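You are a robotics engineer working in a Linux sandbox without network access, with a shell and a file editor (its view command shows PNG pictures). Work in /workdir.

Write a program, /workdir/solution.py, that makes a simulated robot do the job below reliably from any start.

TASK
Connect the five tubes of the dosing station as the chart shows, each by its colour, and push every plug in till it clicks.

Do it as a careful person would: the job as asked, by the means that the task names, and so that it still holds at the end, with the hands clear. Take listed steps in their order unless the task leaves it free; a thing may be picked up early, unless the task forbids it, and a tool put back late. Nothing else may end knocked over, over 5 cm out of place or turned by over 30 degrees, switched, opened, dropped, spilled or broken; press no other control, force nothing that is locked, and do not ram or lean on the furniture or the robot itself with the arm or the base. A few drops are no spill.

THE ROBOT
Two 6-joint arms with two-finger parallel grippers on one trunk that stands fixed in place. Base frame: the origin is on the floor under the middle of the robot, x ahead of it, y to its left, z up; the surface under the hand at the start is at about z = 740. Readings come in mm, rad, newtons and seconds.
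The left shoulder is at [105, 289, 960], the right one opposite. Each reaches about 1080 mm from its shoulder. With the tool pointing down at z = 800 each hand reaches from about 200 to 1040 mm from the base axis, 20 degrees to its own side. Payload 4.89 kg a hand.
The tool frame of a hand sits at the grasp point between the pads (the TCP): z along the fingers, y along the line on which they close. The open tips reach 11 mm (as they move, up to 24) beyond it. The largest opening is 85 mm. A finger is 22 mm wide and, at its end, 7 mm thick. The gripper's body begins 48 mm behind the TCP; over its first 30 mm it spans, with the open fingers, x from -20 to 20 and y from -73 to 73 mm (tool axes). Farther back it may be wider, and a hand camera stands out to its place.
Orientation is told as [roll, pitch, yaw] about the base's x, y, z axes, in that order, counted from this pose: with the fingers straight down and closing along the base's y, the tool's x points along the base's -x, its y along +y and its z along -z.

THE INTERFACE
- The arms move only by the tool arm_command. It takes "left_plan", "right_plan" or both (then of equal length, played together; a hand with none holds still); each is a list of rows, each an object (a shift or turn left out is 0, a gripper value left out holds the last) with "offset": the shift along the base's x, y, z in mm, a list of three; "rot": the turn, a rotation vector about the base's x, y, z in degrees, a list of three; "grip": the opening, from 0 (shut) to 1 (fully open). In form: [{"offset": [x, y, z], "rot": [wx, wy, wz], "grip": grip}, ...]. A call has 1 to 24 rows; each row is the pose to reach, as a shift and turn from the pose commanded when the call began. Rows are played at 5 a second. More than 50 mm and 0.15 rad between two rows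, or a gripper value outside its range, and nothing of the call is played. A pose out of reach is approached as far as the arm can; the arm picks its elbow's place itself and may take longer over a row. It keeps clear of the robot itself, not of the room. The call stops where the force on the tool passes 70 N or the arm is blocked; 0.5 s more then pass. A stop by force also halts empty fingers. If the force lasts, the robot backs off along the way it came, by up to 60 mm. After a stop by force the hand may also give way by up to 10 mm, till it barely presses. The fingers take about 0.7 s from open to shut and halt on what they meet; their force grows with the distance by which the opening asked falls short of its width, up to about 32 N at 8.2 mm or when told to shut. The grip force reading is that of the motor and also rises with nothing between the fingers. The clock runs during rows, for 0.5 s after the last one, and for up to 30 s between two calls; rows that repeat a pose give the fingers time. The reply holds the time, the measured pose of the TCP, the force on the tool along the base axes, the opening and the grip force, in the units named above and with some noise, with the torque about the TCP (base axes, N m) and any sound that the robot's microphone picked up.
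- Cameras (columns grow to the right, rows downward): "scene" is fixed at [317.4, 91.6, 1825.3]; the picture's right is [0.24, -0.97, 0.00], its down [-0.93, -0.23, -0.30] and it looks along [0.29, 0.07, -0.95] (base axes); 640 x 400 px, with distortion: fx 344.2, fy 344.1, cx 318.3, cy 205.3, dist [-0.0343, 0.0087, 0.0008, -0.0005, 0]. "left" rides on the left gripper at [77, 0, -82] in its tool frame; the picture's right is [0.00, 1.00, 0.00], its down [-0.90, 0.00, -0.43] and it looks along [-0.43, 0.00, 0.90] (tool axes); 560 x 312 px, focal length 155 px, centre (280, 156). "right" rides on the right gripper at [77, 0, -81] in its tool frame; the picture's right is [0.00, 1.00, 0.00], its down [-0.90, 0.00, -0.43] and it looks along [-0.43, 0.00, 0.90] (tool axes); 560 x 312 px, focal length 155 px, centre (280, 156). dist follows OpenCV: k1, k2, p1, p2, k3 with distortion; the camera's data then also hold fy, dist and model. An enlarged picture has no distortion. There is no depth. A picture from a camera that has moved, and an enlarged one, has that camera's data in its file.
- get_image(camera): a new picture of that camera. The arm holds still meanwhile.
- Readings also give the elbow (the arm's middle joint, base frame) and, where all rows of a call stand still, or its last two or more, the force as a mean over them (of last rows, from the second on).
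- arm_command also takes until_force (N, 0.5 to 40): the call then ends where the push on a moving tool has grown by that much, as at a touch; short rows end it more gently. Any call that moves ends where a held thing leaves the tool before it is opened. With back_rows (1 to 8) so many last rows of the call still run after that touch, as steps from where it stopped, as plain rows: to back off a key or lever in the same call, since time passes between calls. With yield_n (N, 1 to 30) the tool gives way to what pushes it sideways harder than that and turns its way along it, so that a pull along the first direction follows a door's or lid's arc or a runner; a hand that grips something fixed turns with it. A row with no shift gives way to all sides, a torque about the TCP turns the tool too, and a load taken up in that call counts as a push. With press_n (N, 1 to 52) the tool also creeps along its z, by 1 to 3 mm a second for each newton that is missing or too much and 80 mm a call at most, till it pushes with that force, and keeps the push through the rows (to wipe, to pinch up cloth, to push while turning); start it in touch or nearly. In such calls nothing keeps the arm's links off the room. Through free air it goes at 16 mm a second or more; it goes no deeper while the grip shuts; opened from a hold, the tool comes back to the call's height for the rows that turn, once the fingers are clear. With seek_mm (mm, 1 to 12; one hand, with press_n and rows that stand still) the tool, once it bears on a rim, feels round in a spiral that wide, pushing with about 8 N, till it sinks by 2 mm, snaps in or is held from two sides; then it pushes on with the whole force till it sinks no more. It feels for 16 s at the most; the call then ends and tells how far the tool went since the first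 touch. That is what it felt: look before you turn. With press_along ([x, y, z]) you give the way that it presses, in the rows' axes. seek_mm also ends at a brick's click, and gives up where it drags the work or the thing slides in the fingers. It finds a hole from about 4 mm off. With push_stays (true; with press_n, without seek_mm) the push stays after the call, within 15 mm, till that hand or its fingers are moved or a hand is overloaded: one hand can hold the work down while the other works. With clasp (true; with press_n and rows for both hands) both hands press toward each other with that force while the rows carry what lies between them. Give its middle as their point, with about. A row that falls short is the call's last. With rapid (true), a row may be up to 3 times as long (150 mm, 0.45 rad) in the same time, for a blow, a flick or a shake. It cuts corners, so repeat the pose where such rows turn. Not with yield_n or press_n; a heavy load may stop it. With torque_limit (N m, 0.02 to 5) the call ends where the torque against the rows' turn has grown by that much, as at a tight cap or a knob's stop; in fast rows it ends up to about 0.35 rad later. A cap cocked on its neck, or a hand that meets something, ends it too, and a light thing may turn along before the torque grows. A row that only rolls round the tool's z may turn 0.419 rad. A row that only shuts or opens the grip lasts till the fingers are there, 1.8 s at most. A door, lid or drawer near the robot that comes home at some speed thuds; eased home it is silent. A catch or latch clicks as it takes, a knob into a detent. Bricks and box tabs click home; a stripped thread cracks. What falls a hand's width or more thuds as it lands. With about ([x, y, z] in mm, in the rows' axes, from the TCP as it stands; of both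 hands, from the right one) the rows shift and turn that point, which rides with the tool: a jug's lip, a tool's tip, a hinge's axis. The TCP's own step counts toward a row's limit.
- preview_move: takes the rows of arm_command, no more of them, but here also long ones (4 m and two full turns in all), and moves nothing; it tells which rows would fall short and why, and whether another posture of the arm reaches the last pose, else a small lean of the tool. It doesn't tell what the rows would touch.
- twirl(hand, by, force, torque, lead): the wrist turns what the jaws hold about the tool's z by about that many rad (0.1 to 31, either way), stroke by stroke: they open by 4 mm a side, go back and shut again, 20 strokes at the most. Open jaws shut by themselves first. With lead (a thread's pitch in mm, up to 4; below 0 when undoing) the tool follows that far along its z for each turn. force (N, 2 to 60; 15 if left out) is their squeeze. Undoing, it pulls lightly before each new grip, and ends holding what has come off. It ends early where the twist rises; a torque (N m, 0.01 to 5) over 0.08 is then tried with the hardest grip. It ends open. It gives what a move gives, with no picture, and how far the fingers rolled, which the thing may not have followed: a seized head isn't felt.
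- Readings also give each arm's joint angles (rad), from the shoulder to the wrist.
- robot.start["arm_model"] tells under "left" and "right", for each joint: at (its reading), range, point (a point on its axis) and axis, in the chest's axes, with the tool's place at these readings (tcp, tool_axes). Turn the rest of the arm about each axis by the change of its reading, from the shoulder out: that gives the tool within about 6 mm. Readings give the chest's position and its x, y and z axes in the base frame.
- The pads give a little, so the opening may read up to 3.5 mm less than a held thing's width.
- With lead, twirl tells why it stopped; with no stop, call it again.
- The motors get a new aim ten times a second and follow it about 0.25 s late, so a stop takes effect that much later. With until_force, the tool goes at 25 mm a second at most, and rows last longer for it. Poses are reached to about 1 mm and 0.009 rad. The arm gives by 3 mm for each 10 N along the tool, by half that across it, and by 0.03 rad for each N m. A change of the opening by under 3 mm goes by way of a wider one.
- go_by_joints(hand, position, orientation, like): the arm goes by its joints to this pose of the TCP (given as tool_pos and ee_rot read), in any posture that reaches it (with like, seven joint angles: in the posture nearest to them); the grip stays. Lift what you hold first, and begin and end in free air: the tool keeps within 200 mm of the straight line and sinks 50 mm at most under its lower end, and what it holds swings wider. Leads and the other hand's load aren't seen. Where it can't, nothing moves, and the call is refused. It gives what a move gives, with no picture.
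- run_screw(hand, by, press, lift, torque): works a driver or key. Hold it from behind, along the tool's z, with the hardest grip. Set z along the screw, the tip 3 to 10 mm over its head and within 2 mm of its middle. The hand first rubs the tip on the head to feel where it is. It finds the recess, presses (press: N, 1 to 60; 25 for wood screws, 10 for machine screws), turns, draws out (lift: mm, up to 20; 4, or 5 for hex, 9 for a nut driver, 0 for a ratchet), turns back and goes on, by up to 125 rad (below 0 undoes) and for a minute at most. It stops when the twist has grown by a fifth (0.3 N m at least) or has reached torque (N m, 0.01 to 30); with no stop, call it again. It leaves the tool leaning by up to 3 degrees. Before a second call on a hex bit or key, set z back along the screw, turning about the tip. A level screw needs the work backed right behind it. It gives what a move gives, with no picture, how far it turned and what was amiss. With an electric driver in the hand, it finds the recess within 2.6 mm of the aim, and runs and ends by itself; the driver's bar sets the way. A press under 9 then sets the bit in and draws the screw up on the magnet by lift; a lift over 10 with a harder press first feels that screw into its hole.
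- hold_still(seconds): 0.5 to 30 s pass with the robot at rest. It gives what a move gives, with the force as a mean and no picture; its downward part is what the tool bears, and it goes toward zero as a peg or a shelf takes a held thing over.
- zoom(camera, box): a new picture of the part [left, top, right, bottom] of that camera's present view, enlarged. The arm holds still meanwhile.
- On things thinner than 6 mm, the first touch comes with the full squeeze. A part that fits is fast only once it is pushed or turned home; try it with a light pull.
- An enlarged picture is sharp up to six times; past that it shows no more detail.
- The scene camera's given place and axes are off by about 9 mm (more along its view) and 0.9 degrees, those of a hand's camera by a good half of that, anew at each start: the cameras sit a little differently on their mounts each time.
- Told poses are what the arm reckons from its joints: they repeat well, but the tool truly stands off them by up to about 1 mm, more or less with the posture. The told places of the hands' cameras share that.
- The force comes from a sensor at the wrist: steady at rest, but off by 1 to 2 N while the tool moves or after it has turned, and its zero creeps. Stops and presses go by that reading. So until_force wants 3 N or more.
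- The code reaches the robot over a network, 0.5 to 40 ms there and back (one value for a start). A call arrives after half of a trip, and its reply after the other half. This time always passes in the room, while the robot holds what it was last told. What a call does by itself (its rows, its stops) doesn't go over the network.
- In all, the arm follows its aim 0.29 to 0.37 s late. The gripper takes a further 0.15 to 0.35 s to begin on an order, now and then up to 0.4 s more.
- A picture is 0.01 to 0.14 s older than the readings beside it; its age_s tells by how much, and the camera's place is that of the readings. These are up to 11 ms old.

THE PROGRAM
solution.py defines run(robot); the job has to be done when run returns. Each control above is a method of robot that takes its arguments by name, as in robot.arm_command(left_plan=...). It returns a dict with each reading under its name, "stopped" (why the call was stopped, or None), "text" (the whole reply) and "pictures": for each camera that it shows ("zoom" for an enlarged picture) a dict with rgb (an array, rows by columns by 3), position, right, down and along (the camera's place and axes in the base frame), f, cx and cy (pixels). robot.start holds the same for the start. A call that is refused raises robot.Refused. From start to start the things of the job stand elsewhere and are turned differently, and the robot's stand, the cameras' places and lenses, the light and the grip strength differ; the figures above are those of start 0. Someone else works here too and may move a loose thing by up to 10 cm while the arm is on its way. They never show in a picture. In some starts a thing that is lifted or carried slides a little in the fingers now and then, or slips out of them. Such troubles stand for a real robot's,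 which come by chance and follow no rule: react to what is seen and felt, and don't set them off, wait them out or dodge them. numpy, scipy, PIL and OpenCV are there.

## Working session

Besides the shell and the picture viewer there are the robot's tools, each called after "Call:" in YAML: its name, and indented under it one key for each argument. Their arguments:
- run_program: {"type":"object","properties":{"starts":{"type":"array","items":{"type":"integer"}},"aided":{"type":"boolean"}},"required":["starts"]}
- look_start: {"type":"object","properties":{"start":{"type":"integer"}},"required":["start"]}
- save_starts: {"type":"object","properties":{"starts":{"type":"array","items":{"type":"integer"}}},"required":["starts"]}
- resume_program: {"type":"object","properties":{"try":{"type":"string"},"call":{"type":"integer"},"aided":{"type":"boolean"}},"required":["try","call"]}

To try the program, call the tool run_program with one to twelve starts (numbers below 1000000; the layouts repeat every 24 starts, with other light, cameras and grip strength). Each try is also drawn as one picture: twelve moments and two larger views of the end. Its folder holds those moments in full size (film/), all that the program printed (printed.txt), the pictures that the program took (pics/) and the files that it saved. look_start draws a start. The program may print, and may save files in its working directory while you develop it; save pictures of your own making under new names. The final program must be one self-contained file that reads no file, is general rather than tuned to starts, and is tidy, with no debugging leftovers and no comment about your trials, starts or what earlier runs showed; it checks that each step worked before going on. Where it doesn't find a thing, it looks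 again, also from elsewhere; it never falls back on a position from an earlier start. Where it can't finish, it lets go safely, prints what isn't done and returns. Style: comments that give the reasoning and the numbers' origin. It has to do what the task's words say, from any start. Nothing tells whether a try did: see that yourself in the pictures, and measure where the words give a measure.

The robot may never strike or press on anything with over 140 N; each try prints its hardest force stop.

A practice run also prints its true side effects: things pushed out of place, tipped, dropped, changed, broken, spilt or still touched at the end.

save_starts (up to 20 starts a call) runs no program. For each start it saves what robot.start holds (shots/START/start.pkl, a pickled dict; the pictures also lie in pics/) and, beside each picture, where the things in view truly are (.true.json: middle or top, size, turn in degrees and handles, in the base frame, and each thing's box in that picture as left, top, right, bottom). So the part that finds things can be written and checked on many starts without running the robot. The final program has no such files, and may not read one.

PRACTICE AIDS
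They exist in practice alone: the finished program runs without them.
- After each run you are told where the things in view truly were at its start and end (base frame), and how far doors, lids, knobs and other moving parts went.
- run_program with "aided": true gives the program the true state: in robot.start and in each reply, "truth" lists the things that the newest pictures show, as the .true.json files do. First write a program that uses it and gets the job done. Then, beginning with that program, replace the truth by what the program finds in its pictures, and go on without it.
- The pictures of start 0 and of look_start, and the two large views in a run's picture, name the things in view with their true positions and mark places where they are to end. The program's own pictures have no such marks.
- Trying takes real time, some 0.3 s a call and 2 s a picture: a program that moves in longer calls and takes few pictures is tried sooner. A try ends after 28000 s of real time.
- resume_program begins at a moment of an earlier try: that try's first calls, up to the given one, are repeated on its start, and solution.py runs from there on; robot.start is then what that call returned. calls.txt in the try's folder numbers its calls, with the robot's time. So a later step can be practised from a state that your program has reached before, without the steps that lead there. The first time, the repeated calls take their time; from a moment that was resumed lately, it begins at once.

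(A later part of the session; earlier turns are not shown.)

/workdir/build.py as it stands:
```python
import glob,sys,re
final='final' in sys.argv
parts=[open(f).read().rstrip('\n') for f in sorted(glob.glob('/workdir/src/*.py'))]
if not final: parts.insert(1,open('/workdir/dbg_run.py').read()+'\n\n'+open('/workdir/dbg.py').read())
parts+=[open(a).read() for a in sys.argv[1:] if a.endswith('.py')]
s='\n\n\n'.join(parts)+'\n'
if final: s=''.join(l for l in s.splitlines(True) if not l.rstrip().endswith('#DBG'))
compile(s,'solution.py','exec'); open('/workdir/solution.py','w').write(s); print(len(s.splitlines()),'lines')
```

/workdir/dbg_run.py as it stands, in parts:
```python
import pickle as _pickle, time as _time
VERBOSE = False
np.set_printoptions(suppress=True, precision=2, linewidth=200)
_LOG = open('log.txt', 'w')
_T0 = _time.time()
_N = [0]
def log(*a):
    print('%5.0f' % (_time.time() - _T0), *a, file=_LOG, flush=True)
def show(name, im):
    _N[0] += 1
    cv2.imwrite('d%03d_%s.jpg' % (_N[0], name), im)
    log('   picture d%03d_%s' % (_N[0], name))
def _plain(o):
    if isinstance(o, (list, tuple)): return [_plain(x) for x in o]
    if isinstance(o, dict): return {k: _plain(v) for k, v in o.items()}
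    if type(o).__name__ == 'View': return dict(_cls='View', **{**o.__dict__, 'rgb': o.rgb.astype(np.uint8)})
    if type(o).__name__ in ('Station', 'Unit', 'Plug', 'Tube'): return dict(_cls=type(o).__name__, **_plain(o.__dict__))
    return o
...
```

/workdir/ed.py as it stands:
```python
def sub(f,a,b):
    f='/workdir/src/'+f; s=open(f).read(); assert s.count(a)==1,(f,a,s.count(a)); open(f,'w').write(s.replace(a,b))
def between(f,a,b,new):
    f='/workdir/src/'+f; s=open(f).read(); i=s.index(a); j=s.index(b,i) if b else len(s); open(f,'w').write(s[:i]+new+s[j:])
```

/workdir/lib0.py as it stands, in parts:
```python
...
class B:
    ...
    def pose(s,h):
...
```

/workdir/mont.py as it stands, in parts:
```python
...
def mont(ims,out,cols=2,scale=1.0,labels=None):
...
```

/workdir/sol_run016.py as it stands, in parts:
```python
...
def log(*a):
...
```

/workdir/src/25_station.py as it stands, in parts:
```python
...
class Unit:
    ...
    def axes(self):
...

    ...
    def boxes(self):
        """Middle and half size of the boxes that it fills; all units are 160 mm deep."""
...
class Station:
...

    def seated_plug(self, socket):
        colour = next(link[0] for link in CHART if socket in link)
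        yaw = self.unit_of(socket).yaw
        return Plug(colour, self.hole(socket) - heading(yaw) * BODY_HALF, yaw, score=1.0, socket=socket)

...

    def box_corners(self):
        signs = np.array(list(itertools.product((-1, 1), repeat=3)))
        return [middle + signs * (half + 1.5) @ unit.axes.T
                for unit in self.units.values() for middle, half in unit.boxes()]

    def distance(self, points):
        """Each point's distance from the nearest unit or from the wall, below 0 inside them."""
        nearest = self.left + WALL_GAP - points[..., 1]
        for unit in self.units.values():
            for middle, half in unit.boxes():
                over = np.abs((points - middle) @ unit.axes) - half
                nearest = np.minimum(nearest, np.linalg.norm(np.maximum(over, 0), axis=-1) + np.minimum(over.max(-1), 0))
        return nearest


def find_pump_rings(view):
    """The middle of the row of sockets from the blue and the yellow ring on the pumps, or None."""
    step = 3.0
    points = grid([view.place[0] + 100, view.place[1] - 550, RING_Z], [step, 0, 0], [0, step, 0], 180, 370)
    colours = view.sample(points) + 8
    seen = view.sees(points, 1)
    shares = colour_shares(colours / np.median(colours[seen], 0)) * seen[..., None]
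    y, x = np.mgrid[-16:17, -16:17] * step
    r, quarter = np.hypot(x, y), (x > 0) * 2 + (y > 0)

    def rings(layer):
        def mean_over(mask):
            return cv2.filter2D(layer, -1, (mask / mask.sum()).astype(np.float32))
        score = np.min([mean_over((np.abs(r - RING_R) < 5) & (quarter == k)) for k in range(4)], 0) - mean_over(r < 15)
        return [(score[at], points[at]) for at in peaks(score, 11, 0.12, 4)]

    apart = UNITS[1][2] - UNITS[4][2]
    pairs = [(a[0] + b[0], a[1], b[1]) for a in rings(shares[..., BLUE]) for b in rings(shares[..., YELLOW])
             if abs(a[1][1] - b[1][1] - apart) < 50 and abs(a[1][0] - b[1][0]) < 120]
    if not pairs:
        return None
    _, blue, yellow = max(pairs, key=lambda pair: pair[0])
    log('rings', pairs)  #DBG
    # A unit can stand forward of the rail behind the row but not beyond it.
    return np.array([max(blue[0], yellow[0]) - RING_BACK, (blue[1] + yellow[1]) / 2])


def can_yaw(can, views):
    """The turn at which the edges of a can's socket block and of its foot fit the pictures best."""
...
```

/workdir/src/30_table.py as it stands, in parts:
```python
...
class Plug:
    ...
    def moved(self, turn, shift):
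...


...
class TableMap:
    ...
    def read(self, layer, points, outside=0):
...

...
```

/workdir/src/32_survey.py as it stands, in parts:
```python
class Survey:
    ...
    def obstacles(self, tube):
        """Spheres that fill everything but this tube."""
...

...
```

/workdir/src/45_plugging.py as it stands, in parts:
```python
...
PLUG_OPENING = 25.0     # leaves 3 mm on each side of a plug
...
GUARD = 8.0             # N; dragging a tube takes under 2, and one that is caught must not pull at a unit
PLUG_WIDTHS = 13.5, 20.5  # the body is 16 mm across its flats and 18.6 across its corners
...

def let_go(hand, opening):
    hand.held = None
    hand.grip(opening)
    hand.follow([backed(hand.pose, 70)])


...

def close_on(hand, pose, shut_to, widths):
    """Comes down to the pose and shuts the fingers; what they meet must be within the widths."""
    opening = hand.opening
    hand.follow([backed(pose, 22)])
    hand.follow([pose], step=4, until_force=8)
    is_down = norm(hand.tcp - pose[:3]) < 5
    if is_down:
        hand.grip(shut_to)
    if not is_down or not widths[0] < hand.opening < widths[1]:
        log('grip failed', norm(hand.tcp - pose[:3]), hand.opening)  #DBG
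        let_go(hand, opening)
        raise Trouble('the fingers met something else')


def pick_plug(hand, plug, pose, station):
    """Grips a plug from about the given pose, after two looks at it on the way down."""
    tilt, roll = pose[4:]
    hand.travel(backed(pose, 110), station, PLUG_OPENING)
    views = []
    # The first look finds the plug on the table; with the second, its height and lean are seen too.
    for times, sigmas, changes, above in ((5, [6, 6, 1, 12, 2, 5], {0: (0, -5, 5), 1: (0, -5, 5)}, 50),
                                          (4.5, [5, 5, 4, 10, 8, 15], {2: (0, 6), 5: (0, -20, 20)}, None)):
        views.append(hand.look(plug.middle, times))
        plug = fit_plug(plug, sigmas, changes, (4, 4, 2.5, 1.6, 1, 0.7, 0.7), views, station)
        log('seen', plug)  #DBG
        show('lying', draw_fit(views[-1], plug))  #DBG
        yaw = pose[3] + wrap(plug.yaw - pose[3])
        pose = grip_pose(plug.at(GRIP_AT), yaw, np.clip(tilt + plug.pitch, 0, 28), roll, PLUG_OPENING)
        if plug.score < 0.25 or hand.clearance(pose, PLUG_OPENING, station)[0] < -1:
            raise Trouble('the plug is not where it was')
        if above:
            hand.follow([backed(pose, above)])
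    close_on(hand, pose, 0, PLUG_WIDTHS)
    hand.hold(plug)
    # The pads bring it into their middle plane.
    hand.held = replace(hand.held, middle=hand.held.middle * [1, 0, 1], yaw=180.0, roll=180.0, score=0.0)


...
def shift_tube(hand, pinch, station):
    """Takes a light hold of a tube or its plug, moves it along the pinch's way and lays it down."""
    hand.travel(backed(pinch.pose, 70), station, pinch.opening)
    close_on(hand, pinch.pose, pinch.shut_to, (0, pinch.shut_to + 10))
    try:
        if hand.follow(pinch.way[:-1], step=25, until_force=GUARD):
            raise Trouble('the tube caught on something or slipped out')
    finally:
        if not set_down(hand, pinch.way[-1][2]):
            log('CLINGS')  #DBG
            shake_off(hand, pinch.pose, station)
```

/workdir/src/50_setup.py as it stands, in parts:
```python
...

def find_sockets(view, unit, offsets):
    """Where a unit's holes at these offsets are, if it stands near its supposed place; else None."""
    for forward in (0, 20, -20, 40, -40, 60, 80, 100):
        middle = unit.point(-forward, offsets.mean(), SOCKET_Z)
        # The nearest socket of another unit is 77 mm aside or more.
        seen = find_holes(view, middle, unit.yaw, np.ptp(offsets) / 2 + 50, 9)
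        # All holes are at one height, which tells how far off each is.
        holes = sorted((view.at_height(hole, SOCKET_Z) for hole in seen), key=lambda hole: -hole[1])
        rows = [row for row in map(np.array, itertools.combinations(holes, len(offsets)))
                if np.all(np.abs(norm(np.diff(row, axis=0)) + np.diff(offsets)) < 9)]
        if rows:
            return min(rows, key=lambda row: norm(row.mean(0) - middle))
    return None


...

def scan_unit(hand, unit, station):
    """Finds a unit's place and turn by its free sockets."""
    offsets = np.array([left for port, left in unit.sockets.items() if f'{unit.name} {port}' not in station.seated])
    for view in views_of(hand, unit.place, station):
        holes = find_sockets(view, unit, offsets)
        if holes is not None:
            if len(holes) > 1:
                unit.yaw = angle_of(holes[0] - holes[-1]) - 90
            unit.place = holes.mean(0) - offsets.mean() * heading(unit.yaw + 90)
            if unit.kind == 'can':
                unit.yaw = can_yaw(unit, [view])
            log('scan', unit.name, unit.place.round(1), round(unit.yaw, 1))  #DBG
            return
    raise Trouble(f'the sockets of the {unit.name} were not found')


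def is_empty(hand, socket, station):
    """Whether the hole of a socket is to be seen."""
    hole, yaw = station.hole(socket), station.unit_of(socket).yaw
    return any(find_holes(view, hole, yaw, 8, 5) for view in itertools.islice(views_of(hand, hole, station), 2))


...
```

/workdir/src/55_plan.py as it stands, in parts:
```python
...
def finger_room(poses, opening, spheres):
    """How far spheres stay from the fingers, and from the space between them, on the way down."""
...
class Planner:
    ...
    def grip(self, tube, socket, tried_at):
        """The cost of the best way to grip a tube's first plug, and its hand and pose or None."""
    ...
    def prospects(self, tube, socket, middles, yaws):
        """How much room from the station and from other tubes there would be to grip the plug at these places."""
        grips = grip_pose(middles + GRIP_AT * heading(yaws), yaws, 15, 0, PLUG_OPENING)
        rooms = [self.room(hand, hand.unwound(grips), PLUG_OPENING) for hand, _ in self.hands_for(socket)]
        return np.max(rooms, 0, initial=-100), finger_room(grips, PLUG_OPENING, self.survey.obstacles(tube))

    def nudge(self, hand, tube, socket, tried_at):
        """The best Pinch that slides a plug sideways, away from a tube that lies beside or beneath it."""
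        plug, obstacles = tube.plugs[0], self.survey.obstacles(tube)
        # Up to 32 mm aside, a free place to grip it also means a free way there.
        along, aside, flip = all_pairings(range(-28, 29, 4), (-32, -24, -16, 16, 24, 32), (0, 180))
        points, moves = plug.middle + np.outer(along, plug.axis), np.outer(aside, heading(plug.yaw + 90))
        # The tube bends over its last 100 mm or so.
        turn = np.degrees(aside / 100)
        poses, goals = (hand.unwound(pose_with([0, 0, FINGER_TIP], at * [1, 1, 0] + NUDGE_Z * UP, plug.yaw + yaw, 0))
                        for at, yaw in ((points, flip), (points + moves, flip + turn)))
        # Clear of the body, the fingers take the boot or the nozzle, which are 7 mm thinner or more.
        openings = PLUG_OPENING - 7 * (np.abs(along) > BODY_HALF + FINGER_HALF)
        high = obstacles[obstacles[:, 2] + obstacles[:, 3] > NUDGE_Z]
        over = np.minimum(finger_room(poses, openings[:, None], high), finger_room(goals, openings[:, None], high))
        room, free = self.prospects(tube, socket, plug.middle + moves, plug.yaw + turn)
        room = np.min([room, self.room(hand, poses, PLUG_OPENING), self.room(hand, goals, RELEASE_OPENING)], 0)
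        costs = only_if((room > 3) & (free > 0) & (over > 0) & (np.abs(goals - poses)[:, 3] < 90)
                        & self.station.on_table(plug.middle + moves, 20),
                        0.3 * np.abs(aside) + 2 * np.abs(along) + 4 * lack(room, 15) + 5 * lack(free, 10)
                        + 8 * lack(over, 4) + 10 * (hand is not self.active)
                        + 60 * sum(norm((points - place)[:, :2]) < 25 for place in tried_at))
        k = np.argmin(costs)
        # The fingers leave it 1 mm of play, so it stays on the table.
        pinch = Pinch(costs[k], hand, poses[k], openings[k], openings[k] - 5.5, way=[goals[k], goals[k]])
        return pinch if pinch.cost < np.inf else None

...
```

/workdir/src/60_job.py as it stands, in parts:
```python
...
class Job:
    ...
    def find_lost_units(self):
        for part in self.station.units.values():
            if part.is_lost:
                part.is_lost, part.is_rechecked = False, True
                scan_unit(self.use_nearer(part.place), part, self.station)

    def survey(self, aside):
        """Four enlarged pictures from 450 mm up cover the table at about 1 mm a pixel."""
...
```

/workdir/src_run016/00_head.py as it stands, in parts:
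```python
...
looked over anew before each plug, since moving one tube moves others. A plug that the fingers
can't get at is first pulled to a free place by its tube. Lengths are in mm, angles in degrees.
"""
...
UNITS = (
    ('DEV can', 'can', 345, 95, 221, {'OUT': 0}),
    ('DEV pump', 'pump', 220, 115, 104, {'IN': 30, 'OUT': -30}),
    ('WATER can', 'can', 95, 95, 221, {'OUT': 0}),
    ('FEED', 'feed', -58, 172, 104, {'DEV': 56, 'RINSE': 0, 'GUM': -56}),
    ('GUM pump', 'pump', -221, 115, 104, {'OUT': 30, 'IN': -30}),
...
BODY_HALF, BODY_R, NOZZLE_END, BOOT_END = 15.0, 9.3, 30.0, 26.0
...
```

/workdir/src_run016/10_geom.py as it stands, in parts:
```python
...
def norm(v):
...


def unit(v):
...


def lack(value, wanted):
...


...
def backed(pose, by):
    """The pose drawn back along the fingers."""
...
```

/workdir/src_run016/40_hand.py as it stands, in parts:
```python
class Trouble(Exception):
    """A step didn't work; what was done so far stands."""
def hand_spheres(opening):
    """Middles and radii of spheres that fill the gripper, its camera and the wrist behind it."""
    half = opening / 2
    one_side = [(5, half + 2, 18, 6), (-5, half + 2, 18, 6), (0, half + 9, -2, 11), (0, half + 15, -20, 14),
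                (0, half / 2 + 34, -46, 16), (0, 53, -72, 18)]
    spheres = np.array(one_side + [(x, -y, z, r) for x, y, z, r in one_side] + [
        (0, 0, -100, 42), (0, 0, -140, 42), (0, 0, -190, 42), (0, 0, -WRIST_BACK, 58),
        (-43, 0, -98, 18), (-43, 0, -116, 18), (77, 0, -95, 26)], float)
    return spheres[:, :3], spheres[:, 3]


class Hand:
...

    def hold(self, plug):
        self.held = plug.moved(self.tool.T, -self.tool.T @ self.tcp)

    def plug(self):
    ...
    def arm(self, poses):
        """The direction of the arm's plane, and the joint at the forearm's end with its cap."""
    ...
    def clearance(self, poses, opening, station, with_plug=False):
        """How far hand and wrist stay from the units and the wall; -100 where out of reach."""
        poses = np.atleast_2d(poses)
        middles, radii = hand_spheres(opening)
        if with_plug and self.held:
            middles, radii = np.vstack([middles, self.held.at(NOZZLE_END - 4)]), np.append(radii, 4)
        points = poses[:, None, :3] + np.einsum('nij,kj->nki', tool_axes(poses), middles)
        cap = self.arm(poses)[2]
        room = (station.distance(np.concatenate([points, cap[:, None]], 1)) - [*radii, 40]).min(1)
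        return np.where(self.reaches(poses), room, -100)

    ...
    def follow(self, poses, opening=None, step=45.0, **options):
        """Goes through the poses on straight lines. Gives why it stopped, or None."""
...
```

```bash
cd /workdir && python an.py 018 | head -12; grep -n "INJECTED" runs/018_start{185,181,170}/log.txt; grep -n -B9 -A8 "70 N\|passed\|overload" runs/018_start185/log.txt | cut -c1-260 | head -60
```

```text
018_start169 [!71 INJECTED DEV can [37. -4.  0.]] [!71 INJECTED GUM can [31. 21.  0.]] l:GpO l:FG r:GcO [!356 the hole of GUM can OUT is not whe] l:FD l:DpO l:DcO [!641 the tube caught on something or sl] r:GcO r:GpI l:WcO l:FR l:DcO l:DpI
018_start170 [!70 INJECTED FEED [ 36. -15.   0.]] [!70 INJECTED DEV can [ 37. -14.   0.]] l:GpO <shift 189> <shift 7n> r:FG [!394 the tube caught on something or sl] l:FG r:GcO r:GpI l:DpO l:FD
018_start173 r:GcO r:GpI [!207 INJECTED slip at 12 12] [!215 injected slip] r:GpI l:DcO [!386 INJECTED slip at 6 11] [!397 injected slip] l:FD l:DpO [!559 INJECTED slip at 7 10] [!570 injected slip] l:DpO l:DcO <shift 114> <shift 7n> l:DpI l:GpO [!1002 INJECTED slip at 7 12] [!1010 injected slip] r:FR l:WcO <shift 10n> l:FG <shift 74> l:GpO
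018_start177 [!71 INJECTED FEED [68.  1.  0.]] [!71 INJECTED DEV pump [44. 22.  0.]] r:GcO r:GpI l:DcO <shift 84> l:DpI [!532 the tube caught on something or sl] l:DpI l:FD [!736 the tube caught on something or sl] <shift 109> l:GpO l:FG l:FD l:DpO l:WcO l:FR
018_start178 [!70 INJECTED GUM can [ 58. -11.   0.]] [!70 INJECTED GUM pump [55. 20.  0.]] l:DcO <shift 9n> l:DpI r:GcO [!408 the tube caught on something or sl] l:DpO l:FD l:GpO [!695 the tube caught on something or sl] r:FG r:GpO r:GcO r:GpI r:FR l:WcO
018_start180 <shift 166> <shift 78> l:DcO l:DpI [!334 INJECTED slip at 1 11] [!345 injected slip] <shift 90> <shift 31n> l:DpI [!535 INJECTED slip at 6 10] {538 34.1  thud} [!545 injected slip] l:DpI r:GcO [!684 INJECTED slip at 3 11] [!692 injected slip] r:FR [!736 INJECTED slip at 2 12] [!741 injected slip] r:GpI r:GcO r:FG r:GpO l:DpO <shift 7n> l:FD l:WcO l:FR
018_start181 [!70 INJECTED FEED [ 66. -17.   0.]] [!70 INJECTED DEV can [58. -6.  0.]] r:GcO r:GpI
018_start182 l:GpO [!124 INJECTED slip at 10 10] [!132 injected slip] r:GcO [!174 INJECTED slip at 2 11] [!181 injected slip] l:DpO l:FD l:DcO <shift 62n> <shift 61n> <shift 65n> <shift 174> CLINGS <shift 111> CLINGS l:DpI [!896 INJECTED slip at 4 13] [!905 injected slip] l:DpI (seek 997) r:GpI r:GcO r:FR [!1214 INJECTED slip at 5 16] [!1223 injected slip] l:WcO l:FR <shift 49> l:GpO <shift 182> <shift 75> l:FG
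018_start183 [!70 INJECTED WATER can [ 85. -13.   0.] [!70 INJECTED FEED [ 45. -20.   0.]] l:DcO l:DpI l:FD [!351 the tube caught on something or sl] l:DpO l:FD <shift 55> l:GpO <shift 73> l:FG [!857 the tube caught on something or sl] l:FG l:WcO [!1073 the tube caught on something or sl] l:FR l:WcO r:GcO l:GpI
018_start185 [!70 INJECTED GUM pump [45.  1.  0.]] [!70 INJECTED DEV pump [71. 11.  0.]] l:DpO [!107 the fingers met something else] l:FR (seek 180) l:WcO l:GpO [!390 the tube caught on something or sl] l:DcO l:DpI [!610 the tube caught on something or sl] l:DpI l:FD (seek 802) <shift 183> l:DpO r:GcO r:GpI r:GpO <shift 129> r:FG
018_start186 [!73 INJECTED FEED [85.  4.  0.]] [!73 INJECTED GUM pump [ 64. -20.   0.]] l:DcO l:DpI l:GpO [!389 the tube caught on something or sl] l:FG [!495 the tube caught on something or sl] r:GcO l:GpI (seek 707) l:WcO l:FR l:DpO l:FD <shift 42> l:GpO <shift 181> <shift 107> CLINGS l:FG
018_start187 <shift 47> r:GcO [!174 INJECTED slip at 5 10] [!181 injected slip] r:GpO <shift 50n> <shift 48n> <shift 12n> r:FG l:DcO [!636 INJECTED slip at 12 12] [!643 injected slip] r:GcO r:GpI <shift 101> l:WcO [!965 INJECTED slip at 8 11] [!974 injected slip] l:DcO [!1019 INJECTED slip at 7 9] [!1026 injected slip] l:WcO l:FR l:DpO <shift 34n> l:FD l:DpI <shift 186> <shift 112> l:DcO
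runs/018_start185/log.txt:37:   70 TROUBLE INJECTED GUM pump [45.  1.  0.]
runs/018_start185/log.txt:38:   70 TROUBLE INJECTED DEV pump [71. 11.  0.]
runs/018_start181/log.txt:37:   70 TROUBLE INJECTED FEED [ 66. -17.   0.]
runs/018_start181/log.txt:38:   70 TROUBLE INJECTED DEV can [58. -6.  0.]
runs/018_start170/log.txt:37:   70 TROUBLE INJECTED FEED [ 36. -15.   0.]
runs/018_start170/log.txt:38:   70 TROUBLE INJECTED DEV can [ 37. -14.   0.]
42-   90 options [(248, 'DEV can OUT', True), (295, 'DEV pump IN', True), (79, 'DEV pump OUT', True), (197, 'FEED DEV', True), (210, 'WATER can OUT', True), (145, 'FEED RINSE', True), (400, 'FEED GUM', True), (167, 'GUM pump OUT', True), (306, 'GUM pump IN', T
43-   90 SEAT left DEV pump OUT Plug(colour=0, middle=array([662.01, 419.24, 748.1 ]), yaw=np.float64(85.5), pitch=0.0, roll=0.0, score=np.float32(0.9887294), socket=None) [661.44 412.01 766.55  85.5   10.     0.  ]
44-   90    picture d002_map
45-   97     left 14 rows {} t 76.6 [660.6 393.1 874.3  85.3  10.    0. ] F [ 0.9 -1.4  4. ] w 24.8  
46-   98 seen Plug(colour=0, middle=array([661.79, 417.25, 748.42]), yaw=np.float64(82.87768935482016), pitch=np.float64(0.3205201378180913), roll=np.float64(-0.020537552112669073), score=0.9054869694912404, socket=None)
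47-   98    picture d003_lying
48-   99     left 2 rows {} t 77.8 [659.5 400.  819.5  83.2  10.4  -0.5] F [-1.3 -3.  12.2] w 24.4  
49-  101 seen Plug(colour=0, middle=array([661.66, 416.93, 748.8 ]), yaw=np.float64(82.79247907820914), pitch=np.float64(0.309144169462618), roll=np.float64(-0.03468714876848028), score=0.9048833715405554, socket=None)
50-  101    picture d004_lying
51:  102     left 1 rows {} t 79.2 [659.9 401.  817.   82.1   9.9  -4.1] F [-9.  -2.4  7.7] w 26.0 stopped in row 1 (left hand): the force on the tool passed its limit at 73 N (the readings are from after the stop); the commanded pose is now the measured one 
52-  103     left 13 rows {'until_force': 8} t 80.2 [660.6 400.9 817.4  81.9  10.   -3.5] F [-2.7 -0.6  0.9] w 22.8 stopped in row 2 (left hand): the force on the tool changed by as much as was asked; the commanded pose now lies on the row's line, as far along
53-  103 grip failed 51.584306140757704 22.8
54-  105     left 2 rows {} t 82.2 [661.2 400.7 818.3  82.3   9.8  -2.9] F [-4.  -1.5  4.1] w 24.0  
55-  107     left 2 rows {} t 83.3 [657.  390.  885.4  82.4   9.9  -2.8] F [ 0.2 -0.9  0.5] w 24.4  
56-  107 TROUBLE the fingers met something else
57-  109     left 13 rows {} t 86.5 [ 546.7  183.7 1109.    -0.4   -0.1    0. ] F [ 0.3  1.4 -2.4] w 24.4  
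58-  112    dump d005_survey
59-  125 doubtful [] loops []
```

```bash
cd /workdir && cat > nud.py <<'EOF'
import sys,glob,re,cv2,numpy as np
from mont import mont
ims=[];names=[]
for r in sys.argv[1:]:
  for d in sorted(glob.glob('runs/%s*'%r)):
    L=open(d+'/log.txt').read().splitlines()
    ev=[(l,L[i+1].split()[-1]) for i,l in enumerate(L) if (' SHIFT ' in l or ' SEAT ' in l)]
    for (a,pa),(b,pb) in zip(ev,ev[1:]):
        if ' SHIFT ' in a and a.split()[2].endswith('n') and ' SHIFT ' in b:
            A,B=(cv2.imread('%s/%s.jpg'%(d,p)) for p in (pa,pb))
            m=(A[...,0]>200)&(A[...,1]>200)&(A[...,2]<150)
            if not m.any(): m=(A[...,0].astype(int)+A[...,1]-2*A[...,2].astype(int)>150)&(A[...,1]>150)
            y,x=np.median(np.argwhere(m),0).astype(int)
            for im,t in((A,a),(B,b)):
                ims.append(np.pad(im,((150,150),(150,150),(0,0)))[y+60:y+240,x+30:x+270]); names.append(d[-3:]+' '+t.split()[2])
mont(ims,'v/a.png',6,1.05,names)
EOF
python nud.py 017 018
```

```text
(no output)
```

View /workdir/v/a.png

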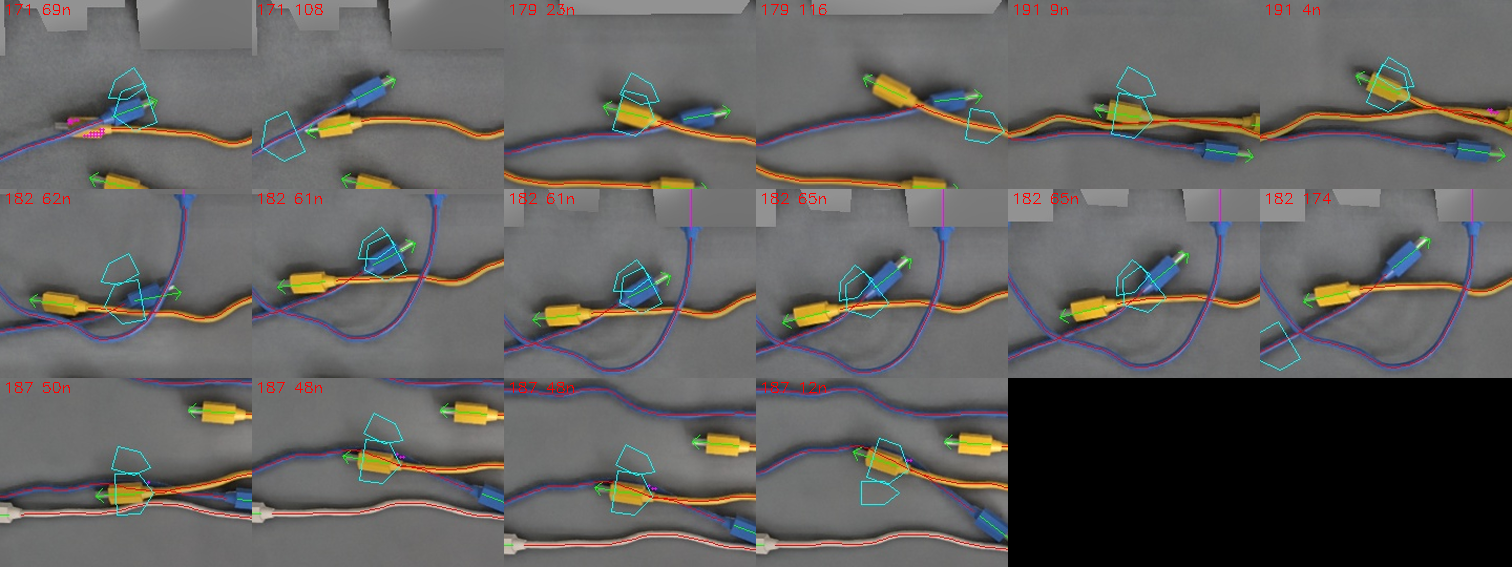

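```bash
cd /workdir && python - <<'EOF'
from ed import *
f='55_plan.py'
sub(f,'''        return np.max(rooms, 0, initial=-100), finger_room(grips, PLUG_OPENING, self.survey.obstacles(tube))
''','''        free = finger_room(grips, PLUG_OPENING, self.survey.obstacles(tube))
        return np.max([np.full(len(grips), -100.0), *rooms], 0), free
''')
sub(f,'''        # Up to 32 mm aside, a free place to grip it also means a free way there.
''','')
sub(f,'''        room, free = self.prospects(tube, socket, plug.middle + moves, plug.yaw + turn)
        room = np.min(''','''        # A tube that touches the plug's leading side would be shoved along.
        shoves = np.min(norm((plug.middle + 1.5 * BODY_R * unit(moves))[:, None] - obstacles[:, :3]), 1, initial=99) < 9
        room, free = self.prospects(tube, socket, plug.middle + moves, plug.yaw + turn)
        room = np.min(''')
sub(f,'''                        + 8 * lack(over, 4) + 10 * (hand is not self.active)
''','''                        + 8 * lack(over, 4) + 80 * shoves + 10 * (hand is not self.active)
''')
sub(f,'''0.3 * np.abs(aside) + 2 * np.abs(along) + 4 * lack(room, 15) + 5 * lack(free, 10)''','''0.3 * np.abs(aside) + 2 * np.abs(along) + 5 * lack(room, 25) + 5 * lack(free, 10)''')
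f='45_plugging.py'
between(f,'''def close_on(''','''def pick_plug(''','''def come_down(hand, pose, station):
    """Goes down to a pose above the table; a touch may mean that the nearest unit has been moved."""
    if hand.follow([pose], step=10, until_force=GUARD):
        min(station.units.values(), key=lambda part: norm(part.place - hand.tcp)).is_lost = True
        hand.follow([backed(hand.pose, 60)])
        raise Trouble('the hand met something on its way down')


def close_on(hand, pose, shut_to, widths, station):
    """Comes down to the pose and shuts the fingers; what they meet must be within the widths."""
    opening = hand.opening
    come_down(hand, backed(pose, 22), station)
    hand.follow([pose], step=4, until_force=GUARD)
    is_down = norm(hand.tcp - pose[:3]) < 5
    if is_down:
        hand.grip(shut_to)
    if not is_down or not widths[0] < hand.opening < widths[1]:
        log('grip failed', norm(hand.tcp - pose[:3]), hand.opening)  #DBG
        let_go(hand, opening)
        raise Trouble('the fingers met something else')


''')
sub(f,'''            hand.follow([backed(pose, above)])
    close_on(hand, pose, 0, PLUG_WIDTHS)
''','''            come_down(hand, backed(pose, above), station)
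    close_on(hand, pose, 0, PLUG_WIDTHS, station)
''')
sub(f,'''(0, pinch.shut_to + 10))''','''(0, pinch.shut_to + 10), station)''')
f='50_setup.py'
sub(f,'''    offsets = np.array([left for port, left in unit.sockets.items() if f'{unit.name} {port}' not in station.seated])
''','''    offsets = station.free_sockets(unit)
''')
sub('25_station.py','''    def seated_plug(self, socket):''','''    def free_sockets(self, part):
        """The places of a unit's empty sockets, left of its middle."""
        return np.array([left for port, left in part.sockets.items() if f'{part.name} {port}' not in self.seated])

    def seated_plug(self, socket):''')
sub('60_job.py','''            if part.is_lost:
''','''            if part.is_lost and len(self.station.free_sockets(part)):
''')
EOF
timeout 500 python t_why2.py 013 016 | grep -c NUDGE; python t_plan.py runs/018_start187/d0{11,13,15}_survey.pkl 2>&1 | tail -5; ls runs/018_start187 | head -30;  python t_plan.py $(ls runs/018_start181/*survey.pkl | tail -1)
```

```text
17
    D=undump(f); st,V=D[:2]
  File "/workdir/ld.py", line 26, in undump
    return rec(pickle.load(open(path,'rb')))
                           ~~~~^^^^^^^^^^^
FileNotFoundError: [Errno 2] No such file or directory: 'runs/018_start187/d011_survey.pkl'
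calls.txt
d001_survey.pkl
d002_map.jpg
d003_survey.pkl
d004_map.jpg
d005_lying.jpg
d006_lying.jpg
d007_survey.pkl
d008_map.jpg
d009_lying.jpg
d010_lying.jpg
d011_aim.jpg
d012_aim.jpg
d013_survey.pkl
d014_map.jpg
d015_survey.pkl
d016_map.jpg
d017_survey.pkl
d018_map.jpg
d019_survey.pkl
d020_map.jpg
d021_lying.jpg
d022_lying.jpg
d023_aim.jpg
d024_aim.jpg
d025_survey.pkl
d026_map.jpg
d027_lying.jpg
d028_lying.jpg
d029_survey.pkl
018_start181/d013, 154 S-1(3s), 354+0l, 286 S102(4s), 365+0l, 339 S182(4s), 301 S-1(2s), -221+0l, -193+6l
```

```bash
cd /workdir && python build.py final && awk 'length>120{print FILENAME": "FNR": "length}' solution.py; python -m pyflakes solution.py 2>&1 | head; python - <<'EOF'
import ast,re,collections
s=open('/workdir/solution.py').read(); t=ast.parse(s)
words=collections.Counter(re.findall(r'\w+',s))
for n in ast.walk(t):
    if isinstance(n,(ast.FunctionDef,ast.ClassDef)) and words[n.name]<2: print('unused def',n.name)
for n in t.body:
    if isinstance(n,ast.Assign):
        for x in ast.walk(n):
            if isinstance(x,ast.Name) and isinstance(x.ctx,ast.Store) and words[x.id]<2: print('unused',x.id)
for f in ast.walk(t):
    if isinstance(f,ast.FunctionDef):
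        st={x.id for x in ast.walk(f) if isinstance(x,ast.Name) and isinstance(x.ctx,ast.Store)}|{a.arg for a in f.args.args}
        ld={x.id for x in ast.walk(f) if isinstance(x,ast.Name) and isinstance(x.ctx,ast.Load)}
        if st-ld-{'_','self'}: print(f.name,st-ld-{'_','self'})
        if 'unit' in st: print('shadows unit:',f.name)
print([l for l in s.splitlines() if re.search(r'\b(log|show|dump)\(',l) and 'np.log' not in l])
print([l for l in s.splitlines() if "% " in l and '%s' in l])
EOF
sed -n '/^NUDGE_Z/,/def with_way/p' solution.py | sed -n '125,185p'
```

```text
1671 lines
solution.py: 346: 121
python3.13: No module named pyflakes
unused def run
shadows unit: find_sockets
shadows unit: scan_unit
shadows unit: box_corners
shadows unit: distance
[]
["            raise Trouble('a move was refused: %s' % why) from why", "            raise Trouble('no free way for the %s hand' % self.name)", "            raise Trouble('the %s hand was stopped on its way' % self.name)", "    raise Trouble('the %s camera could not be calibrated' % hand.name)"]
        index, flip, tilt, roll = all_pairings(indices, (0, 180), (0, -8, 8), (0, -5, 5))
        points = tube.path[index] * [1, 1, 0] + (TABLE_Z + TUBE_R) * UP
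        course = angle_of(tube.path[index - 2] - tube.path[index + 2])
        basic = (0.6 * TRACE_STEP * index + 2 * np.abs(tilt) + 8 * np.abs(roll)
                 + 60 * sum(norm((points - place)[:, :2]) < 25 for place in tried_at))
        obstacles, found = self.survey.obstacles(tube), {}
        # Fingers that come down askew need less room toward the station, and turn the tube as they shut.
        for hand, skew, spare in itertools.product(self.hands, (0, -20, 20, -40, 40), (0, 12)):
            opening = TUBE_OPENING + spare + 2 * FINGER_HALF * abs(np.tan(np.radians(skew)))
            poses = hand.unwound(grip_pose(points, course + flip + skew, tilt, roll, opening))
            room, free = self.room(hand, poses, opening), finger_room(poses, opening, obstacles)
            costs = only_if((room > 3) & (free > 0) & self.station.on_table(points, 8),
                            basic + 0.6 * abs(skew) - spare + 3 * lack(room, 10) + 8 * lack(free, 5)
                            + 10 * (hand is not self.active))
            for k in np.flatnonzero(np.isfinite(costs)):
                if (index[k], hand) not in found or costs[k] < found[index[k], hand].cost:
                    # 3 mm short of the tube's width, the fingers squeeze with about a third of their force.
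                    found[index[k], hand] = Pinch(costs[k], hand, poses[k], opening, 2 * TUBE_R - 3, index[k], skew)
        return sorted(found.values(), key=lambda pinch: pinch.cost)

    def shift(self, tube, socket, tried_at):
        """The best Pinch with a way that takes a tube's first plug to a free place, or None."""
        shifts = [self.with_way(pinch, tube, socket) for pinch in self.pinches(tube, tried_at)[:8]]
        if tube.plugs[0] and tube.is_sure:
            shifts += [self.nudge(hand, tube, socket, tried_at) for hand in self.hands]
        return min(filter(None, shifts), key=lambda pinch: pinch.cost, default=None)

    def prospects(self, tube, socket, middles, yaws):
        """How much room from the station and from other tubes there would be to grip the plug at these places."""
        grips = grip_pose(middles + GRIP_AT * heading(yaws), yaws, 15, 0, PLUG_OPENING)
        rooms = [self.room(hand, hand.unwound(grips), PLUG_OPENING) for hand, _ in self.hands_for(socket)]
        free = finger_room(grips, PLUG_OPENING, self.survey.obstacles(tube))
        return np.max([np.full(len(grips), -100.0), *rooms], 0), free

    def nudge(self, hand, tube, socket, tried_at):
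        """The best Pinch that slides a plug sideways, away from a tube that lies beside or beneath it."""
        plug, obstacles = tube.plugs[0], self.survey.obstacles(tube)
        along, aside, flip = all_pairings(range(-28, 29, 4), (-32, -24, -16, 16, 24, 32), (0, 180))
        points, moves = plug.middle + np.outer(along, plug.axis), np.outer(aside, heading(plug.yaw + 90))
        # The tube bends over its last 100 mm or so.
        turn = np.degrees(aside / 100)
        poses, goals = (hand.unwound(pose_with([0, 0, FINGER_TIP], at * [1, 1, 0] + NUDGE_Z * UP, plug.yaw + yaw, 0))
                        for at, yaw in ((points, flip), (points + moves, flip + turn)))
        # Clear of the body, the fingers take the boot or the nozzle, which are 7 mm thinner or more.
        openings = PLUG_OPENING - 7 * (np.abs(along) > BODY_HALF + FINGER_HALF)
        high = obstacles[obstacles[:, 2] + obstacles[:, 3] > NUDGE_Z]
        over = np.minimum(finger_room(poses, openings[:, None], high), finger_room(goals, openings[:, None], high))
        # A tube that touches the plug's leading side would be shoved along.
        shoves = np.min(norm((plug.middle + 1.5 * BODY_R * unit(moves))[:, None] - obstacles[:, :3]), 1, initial=99) < 9
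        room, free = self.prospects(tube, socket, plug.middle + moves, plug.yaw + turn)
        room = np.min([room, self.room(hand, poses, PLUG_OPENING), self.room(hand, goals, RELEASE_OPENING)], 0)
        costs = only_if((room > 3) & (free > 0) & (over > 0) & (np.abs(goals - poses)[:, 3] < 90)
                        & self.station.on_table(plug.middle + moves, 20),
                        0.3 * np.abs(aside) + 2 * np.abs(along) + 5 * lack(room, 25) + 5 * lack(free, 10)
                        + 8 * lack(over, 4) + 80 * shoves + 10 * (hand is not self.active)
                        + 60 * sum(norm((points - place)[:, :2]) < 25 for place in tried_at))
        k = np.argmin(costs)
        # The fingers leave it 1 mm of play, so it stays on the table.
        pinch = Pinch(costs[k], hand, poses[k], openings[k], openings[k] - 5.5, way=[goals[k], goals[k]])
        return pinch if pinch.cost < np.inf else None
```

```bash
cd /workdir && python - <<'EOF'
from ed import *
import re
f='25_station.py'
sub(f,'''        return [middle + signs * (half + 1.5) @ unit.axes.T
                for unit in self.units.values() for middle, half in unit.boxes()]''','''        return [middle + signs * (half + 1.5) @ part.axes.T
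                for part in self.units.values() for middle, half in part.boxes()]''')
sub(f,'''        for unit in self.units.values():
            for middle, half in unit.boxes():
                over = np.abs((points - middle) @ unit.axes) - half
                nearest = np.minimum(nearest, np.linalg.norm(np.maximum(over, 0), axis=-1) + np.minimum(over.max(-1), 0))
''','''        for part in self.units.values():
            for middle, half in part.boxes():
                over = np.abs((points - middle) @ part.axes) - half
                nearest = np.minimum(nearest, norm(np.maximum(over, 0)) + np.minimum(over.max(-1), 0))
''')
sub(f,'''    def box_corners(self):
''','''    def box_corners(self):
        """The corners of each unit's boxes, 1.5 mm wider for the error of its place."""
''')
sub(f,'''    apart = UNITS[1][2] - UNITS[4][2]
''','''    # Only a blue and a yellow ring that stand as far apart as the two pumps are those of the pumps.
    apart = UNITS[1][2] - UNITS[4][2]
''')
p='/workdir/src/50_setup.py'; s=open(p).read()
i,j=s.index('def find_sockets('),s.index('def is_empty(')
b=s[i:j]
b=re.sub(r'\bunit\.(?=[a-z])','part.',b); b=b.replace('(view, unit, offsets)','(view, part, offsets)').replace('(hand, unit, station)','(hand, part, station)').replace('free_sockets(unit)','free_sockets(part)').replace('can_yaw(unit,','can_yaw(part,')
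open(p,'w').write(s[:i]+b+s[j:])
sub('50_setup.py',"""Trouble('the %s camera could not be calibrated' % hand.name)""","""Trouble(f'the {hand.name} camera could not be calibrated')""")
sub('50_setup.py','''    for forward in (0, 20, -20, 40, -40, 60, 80, 100):
''','''    # A loose unit may have been moved by up to 100 mm; within 10 mm of its face, a hole is found.
    for forward in (0, 20, -20, 40, -40, 60, 80, 100):
''')
f='40_hand.py'
sub(f,"""Trouble('a move was refused: %s' % why)""","""Trouble(f'a move was refused: {why}')""")
sub(f,"""Trouble('no free way for the %s hand' % self.name)""","""Trouble(f'the {self.name} hand has no free way')""")
sub(f,"""Trouble('the %s hand was stopped on its way' % self.name)""","""Trouble(f'the {self.name} hand was stopped on its way')""")
sub(f,'''    """Middles and radii of spheres that fill the gripper, its camera and the wrist behind it."""
''','''    """Middles and radii of spheres that fill the gripper, its camera and the wrist behind it.

    Finger tips and body are as given; links, camera housing and wrist were measured in pictures.
    """
''')
sub(f,'''        cap = self.arm(poses)[2]
''','''        # The cap on the forearm's joint, 40 mm in radius, is what comes nearest to the wall.
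        cap = self.arm(poses)[2]
''')
sub(f,'''    def hold(self, plug):
''','''    def hold(self, plug):
        """Notes a plug, given in the base frame, as riding with the tool."""
''')
f='00_head.py'
sub(f,'''can't get at is first pulled to a free place by its tube. Lengths are in mm, angles in degrees.''','''can't get at is first nudged aside or pulled to a free place by its tube. Every step is checked by
sight, grip width, force or sound, and one that fails leads to a new look at the table.

Lengths are in mm, angles in degrees.''')
f='55_plan.py'
sub(f,'''        shoves = np.min(norm((plug.middle + 1.5 * BODY_R * unit(moves))[:, None] - obstacles[:, :3]), 1, initial=99) < 9
''','''        ahead = plug.middle + 1.5 * BODY_R * unit(moves)
        shoves = np.min(norm(ahead[:, None] - obstacles[:, :3]), 1, initial=np.inf) < BODY_R
''')
f='45_plugging.py'
sub(f,'''        if plug.score < 0.25 or''','''        # A plug in plain view scores about 0.9, and one that is half hidden still about 0.4.
        if plug.score < 0.25 or''')
sub(f,'''def let_go(hand, opening):
''','''def let_go(hand, opening):
    """Opens and draws back till the tips are well above any plug."""
''')
EOF
python build.py final && awk 'length>120{print FILENAME": "FNR": "length}' solution.py; sed -n '/^def find_sockets/,/^def is_empty/p' solution.py; python t_plan.py runs/018_start187/d013_survey.pkl; grep -n "open(\|pickle\|imwrite\|DBG" solution.py; cp solution.py sol_final1.py
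```

```text
1685 lines
def find_sockets(view, part, offsets):
    """Where a unit's holes at these offsets are, if it stands near its supposed place; else None."""
    # A loose unit may have been moved by up to 100 mm; within 10 mm of its face, a hole is found.
    for forward in (0, 20, -20, 40, -40, 60, 80, 100):
        middle = part.point(-forward, offsets.mean(), SOCKET_Z)
        # The nearest socket of another unit is 77 mm aside or more.
        seen = find_holes(view, middle, part.yaw, np.ptp(offsets) / 2 + 50, 9)
        # All holes are at one height, which tells how far off each is.
        holes = sorted((view.at_height(hole, SOCKET_Z) for hole in seen), key=lambda hole: -hole[1])
        rows = [row for row in map(np.array, itertools.combinations(holes, len(offsets)))
                if np.all(np.abs(norm(np.diff(row, axis=0)) + np.diff(offsets)) < 9)]
        if rows:
            return min(rows, key=lambda row: norm(row.mean(0) - middle))
    return None


def views_of(hand, point, station):
    """Pictures of a point on the sockets' face from one side after the other, as a tube may hide it."""
    for eye, yaw, tilt in (((-200, 0, 110), 0, 30), ((-150, -50, 130), 20, 20), ((-150, 50, 130), -20, 20),
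                           ((-240, 0, 90), 0, 40)):
        poses = pose_with(CAMERA_PLACE, point + eye, yaw, tilt, np.array([0, 10, 20, 30]))
        free = poses[hand.clearance(poses, FULL_OPENING, station) > 25]
        if len(free):
            hand.travel(free[0], station, FULL_OPENING)
            yield hand.look(point, 3.5)


def scan_unit(hand, part, station):
    """Finds a unit's place and turn by its free sockets."""
    offsets = station.free_sockets(part)
    for view in views_of(hand, part.place, station):
        holes = find_sockets(view, part, offsets)
        if holes is not None:
            if len(holes) > 1:
                part.yaw = angle_of(holes[0] - holes[-1]) - 90
            part.place = holes.mean(0) - offsets.mean() * heading(part.yaw + 90)
            if part.kind == 'can':
                part.yaw = can_yaw(part, [view])
            return
    raise Trouble(f'the sockets of the {part.name} were not found')


def is_empty(hand, socket, station):
018_start187/d013, 83+0l, 218 S230(3s), 138 S78(4s), 198+0l, 106 S7(5s), 106+0l, -400 S130(2s), 326+10r, 141+10r
```

```bash
cd /workdir && python - <<'EOF'
from ed import *
sub('45_plugging.py','''# A plug in plain view scores about 0.9, and one that is half hidden still about 0.4.''','''# A plug in plain view shows about 0.9 of its edges; a quarter may be found by chance.''')
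EOF
python build.py final && cp solution.py sol_final1.py
```

```text
1685 lines
```

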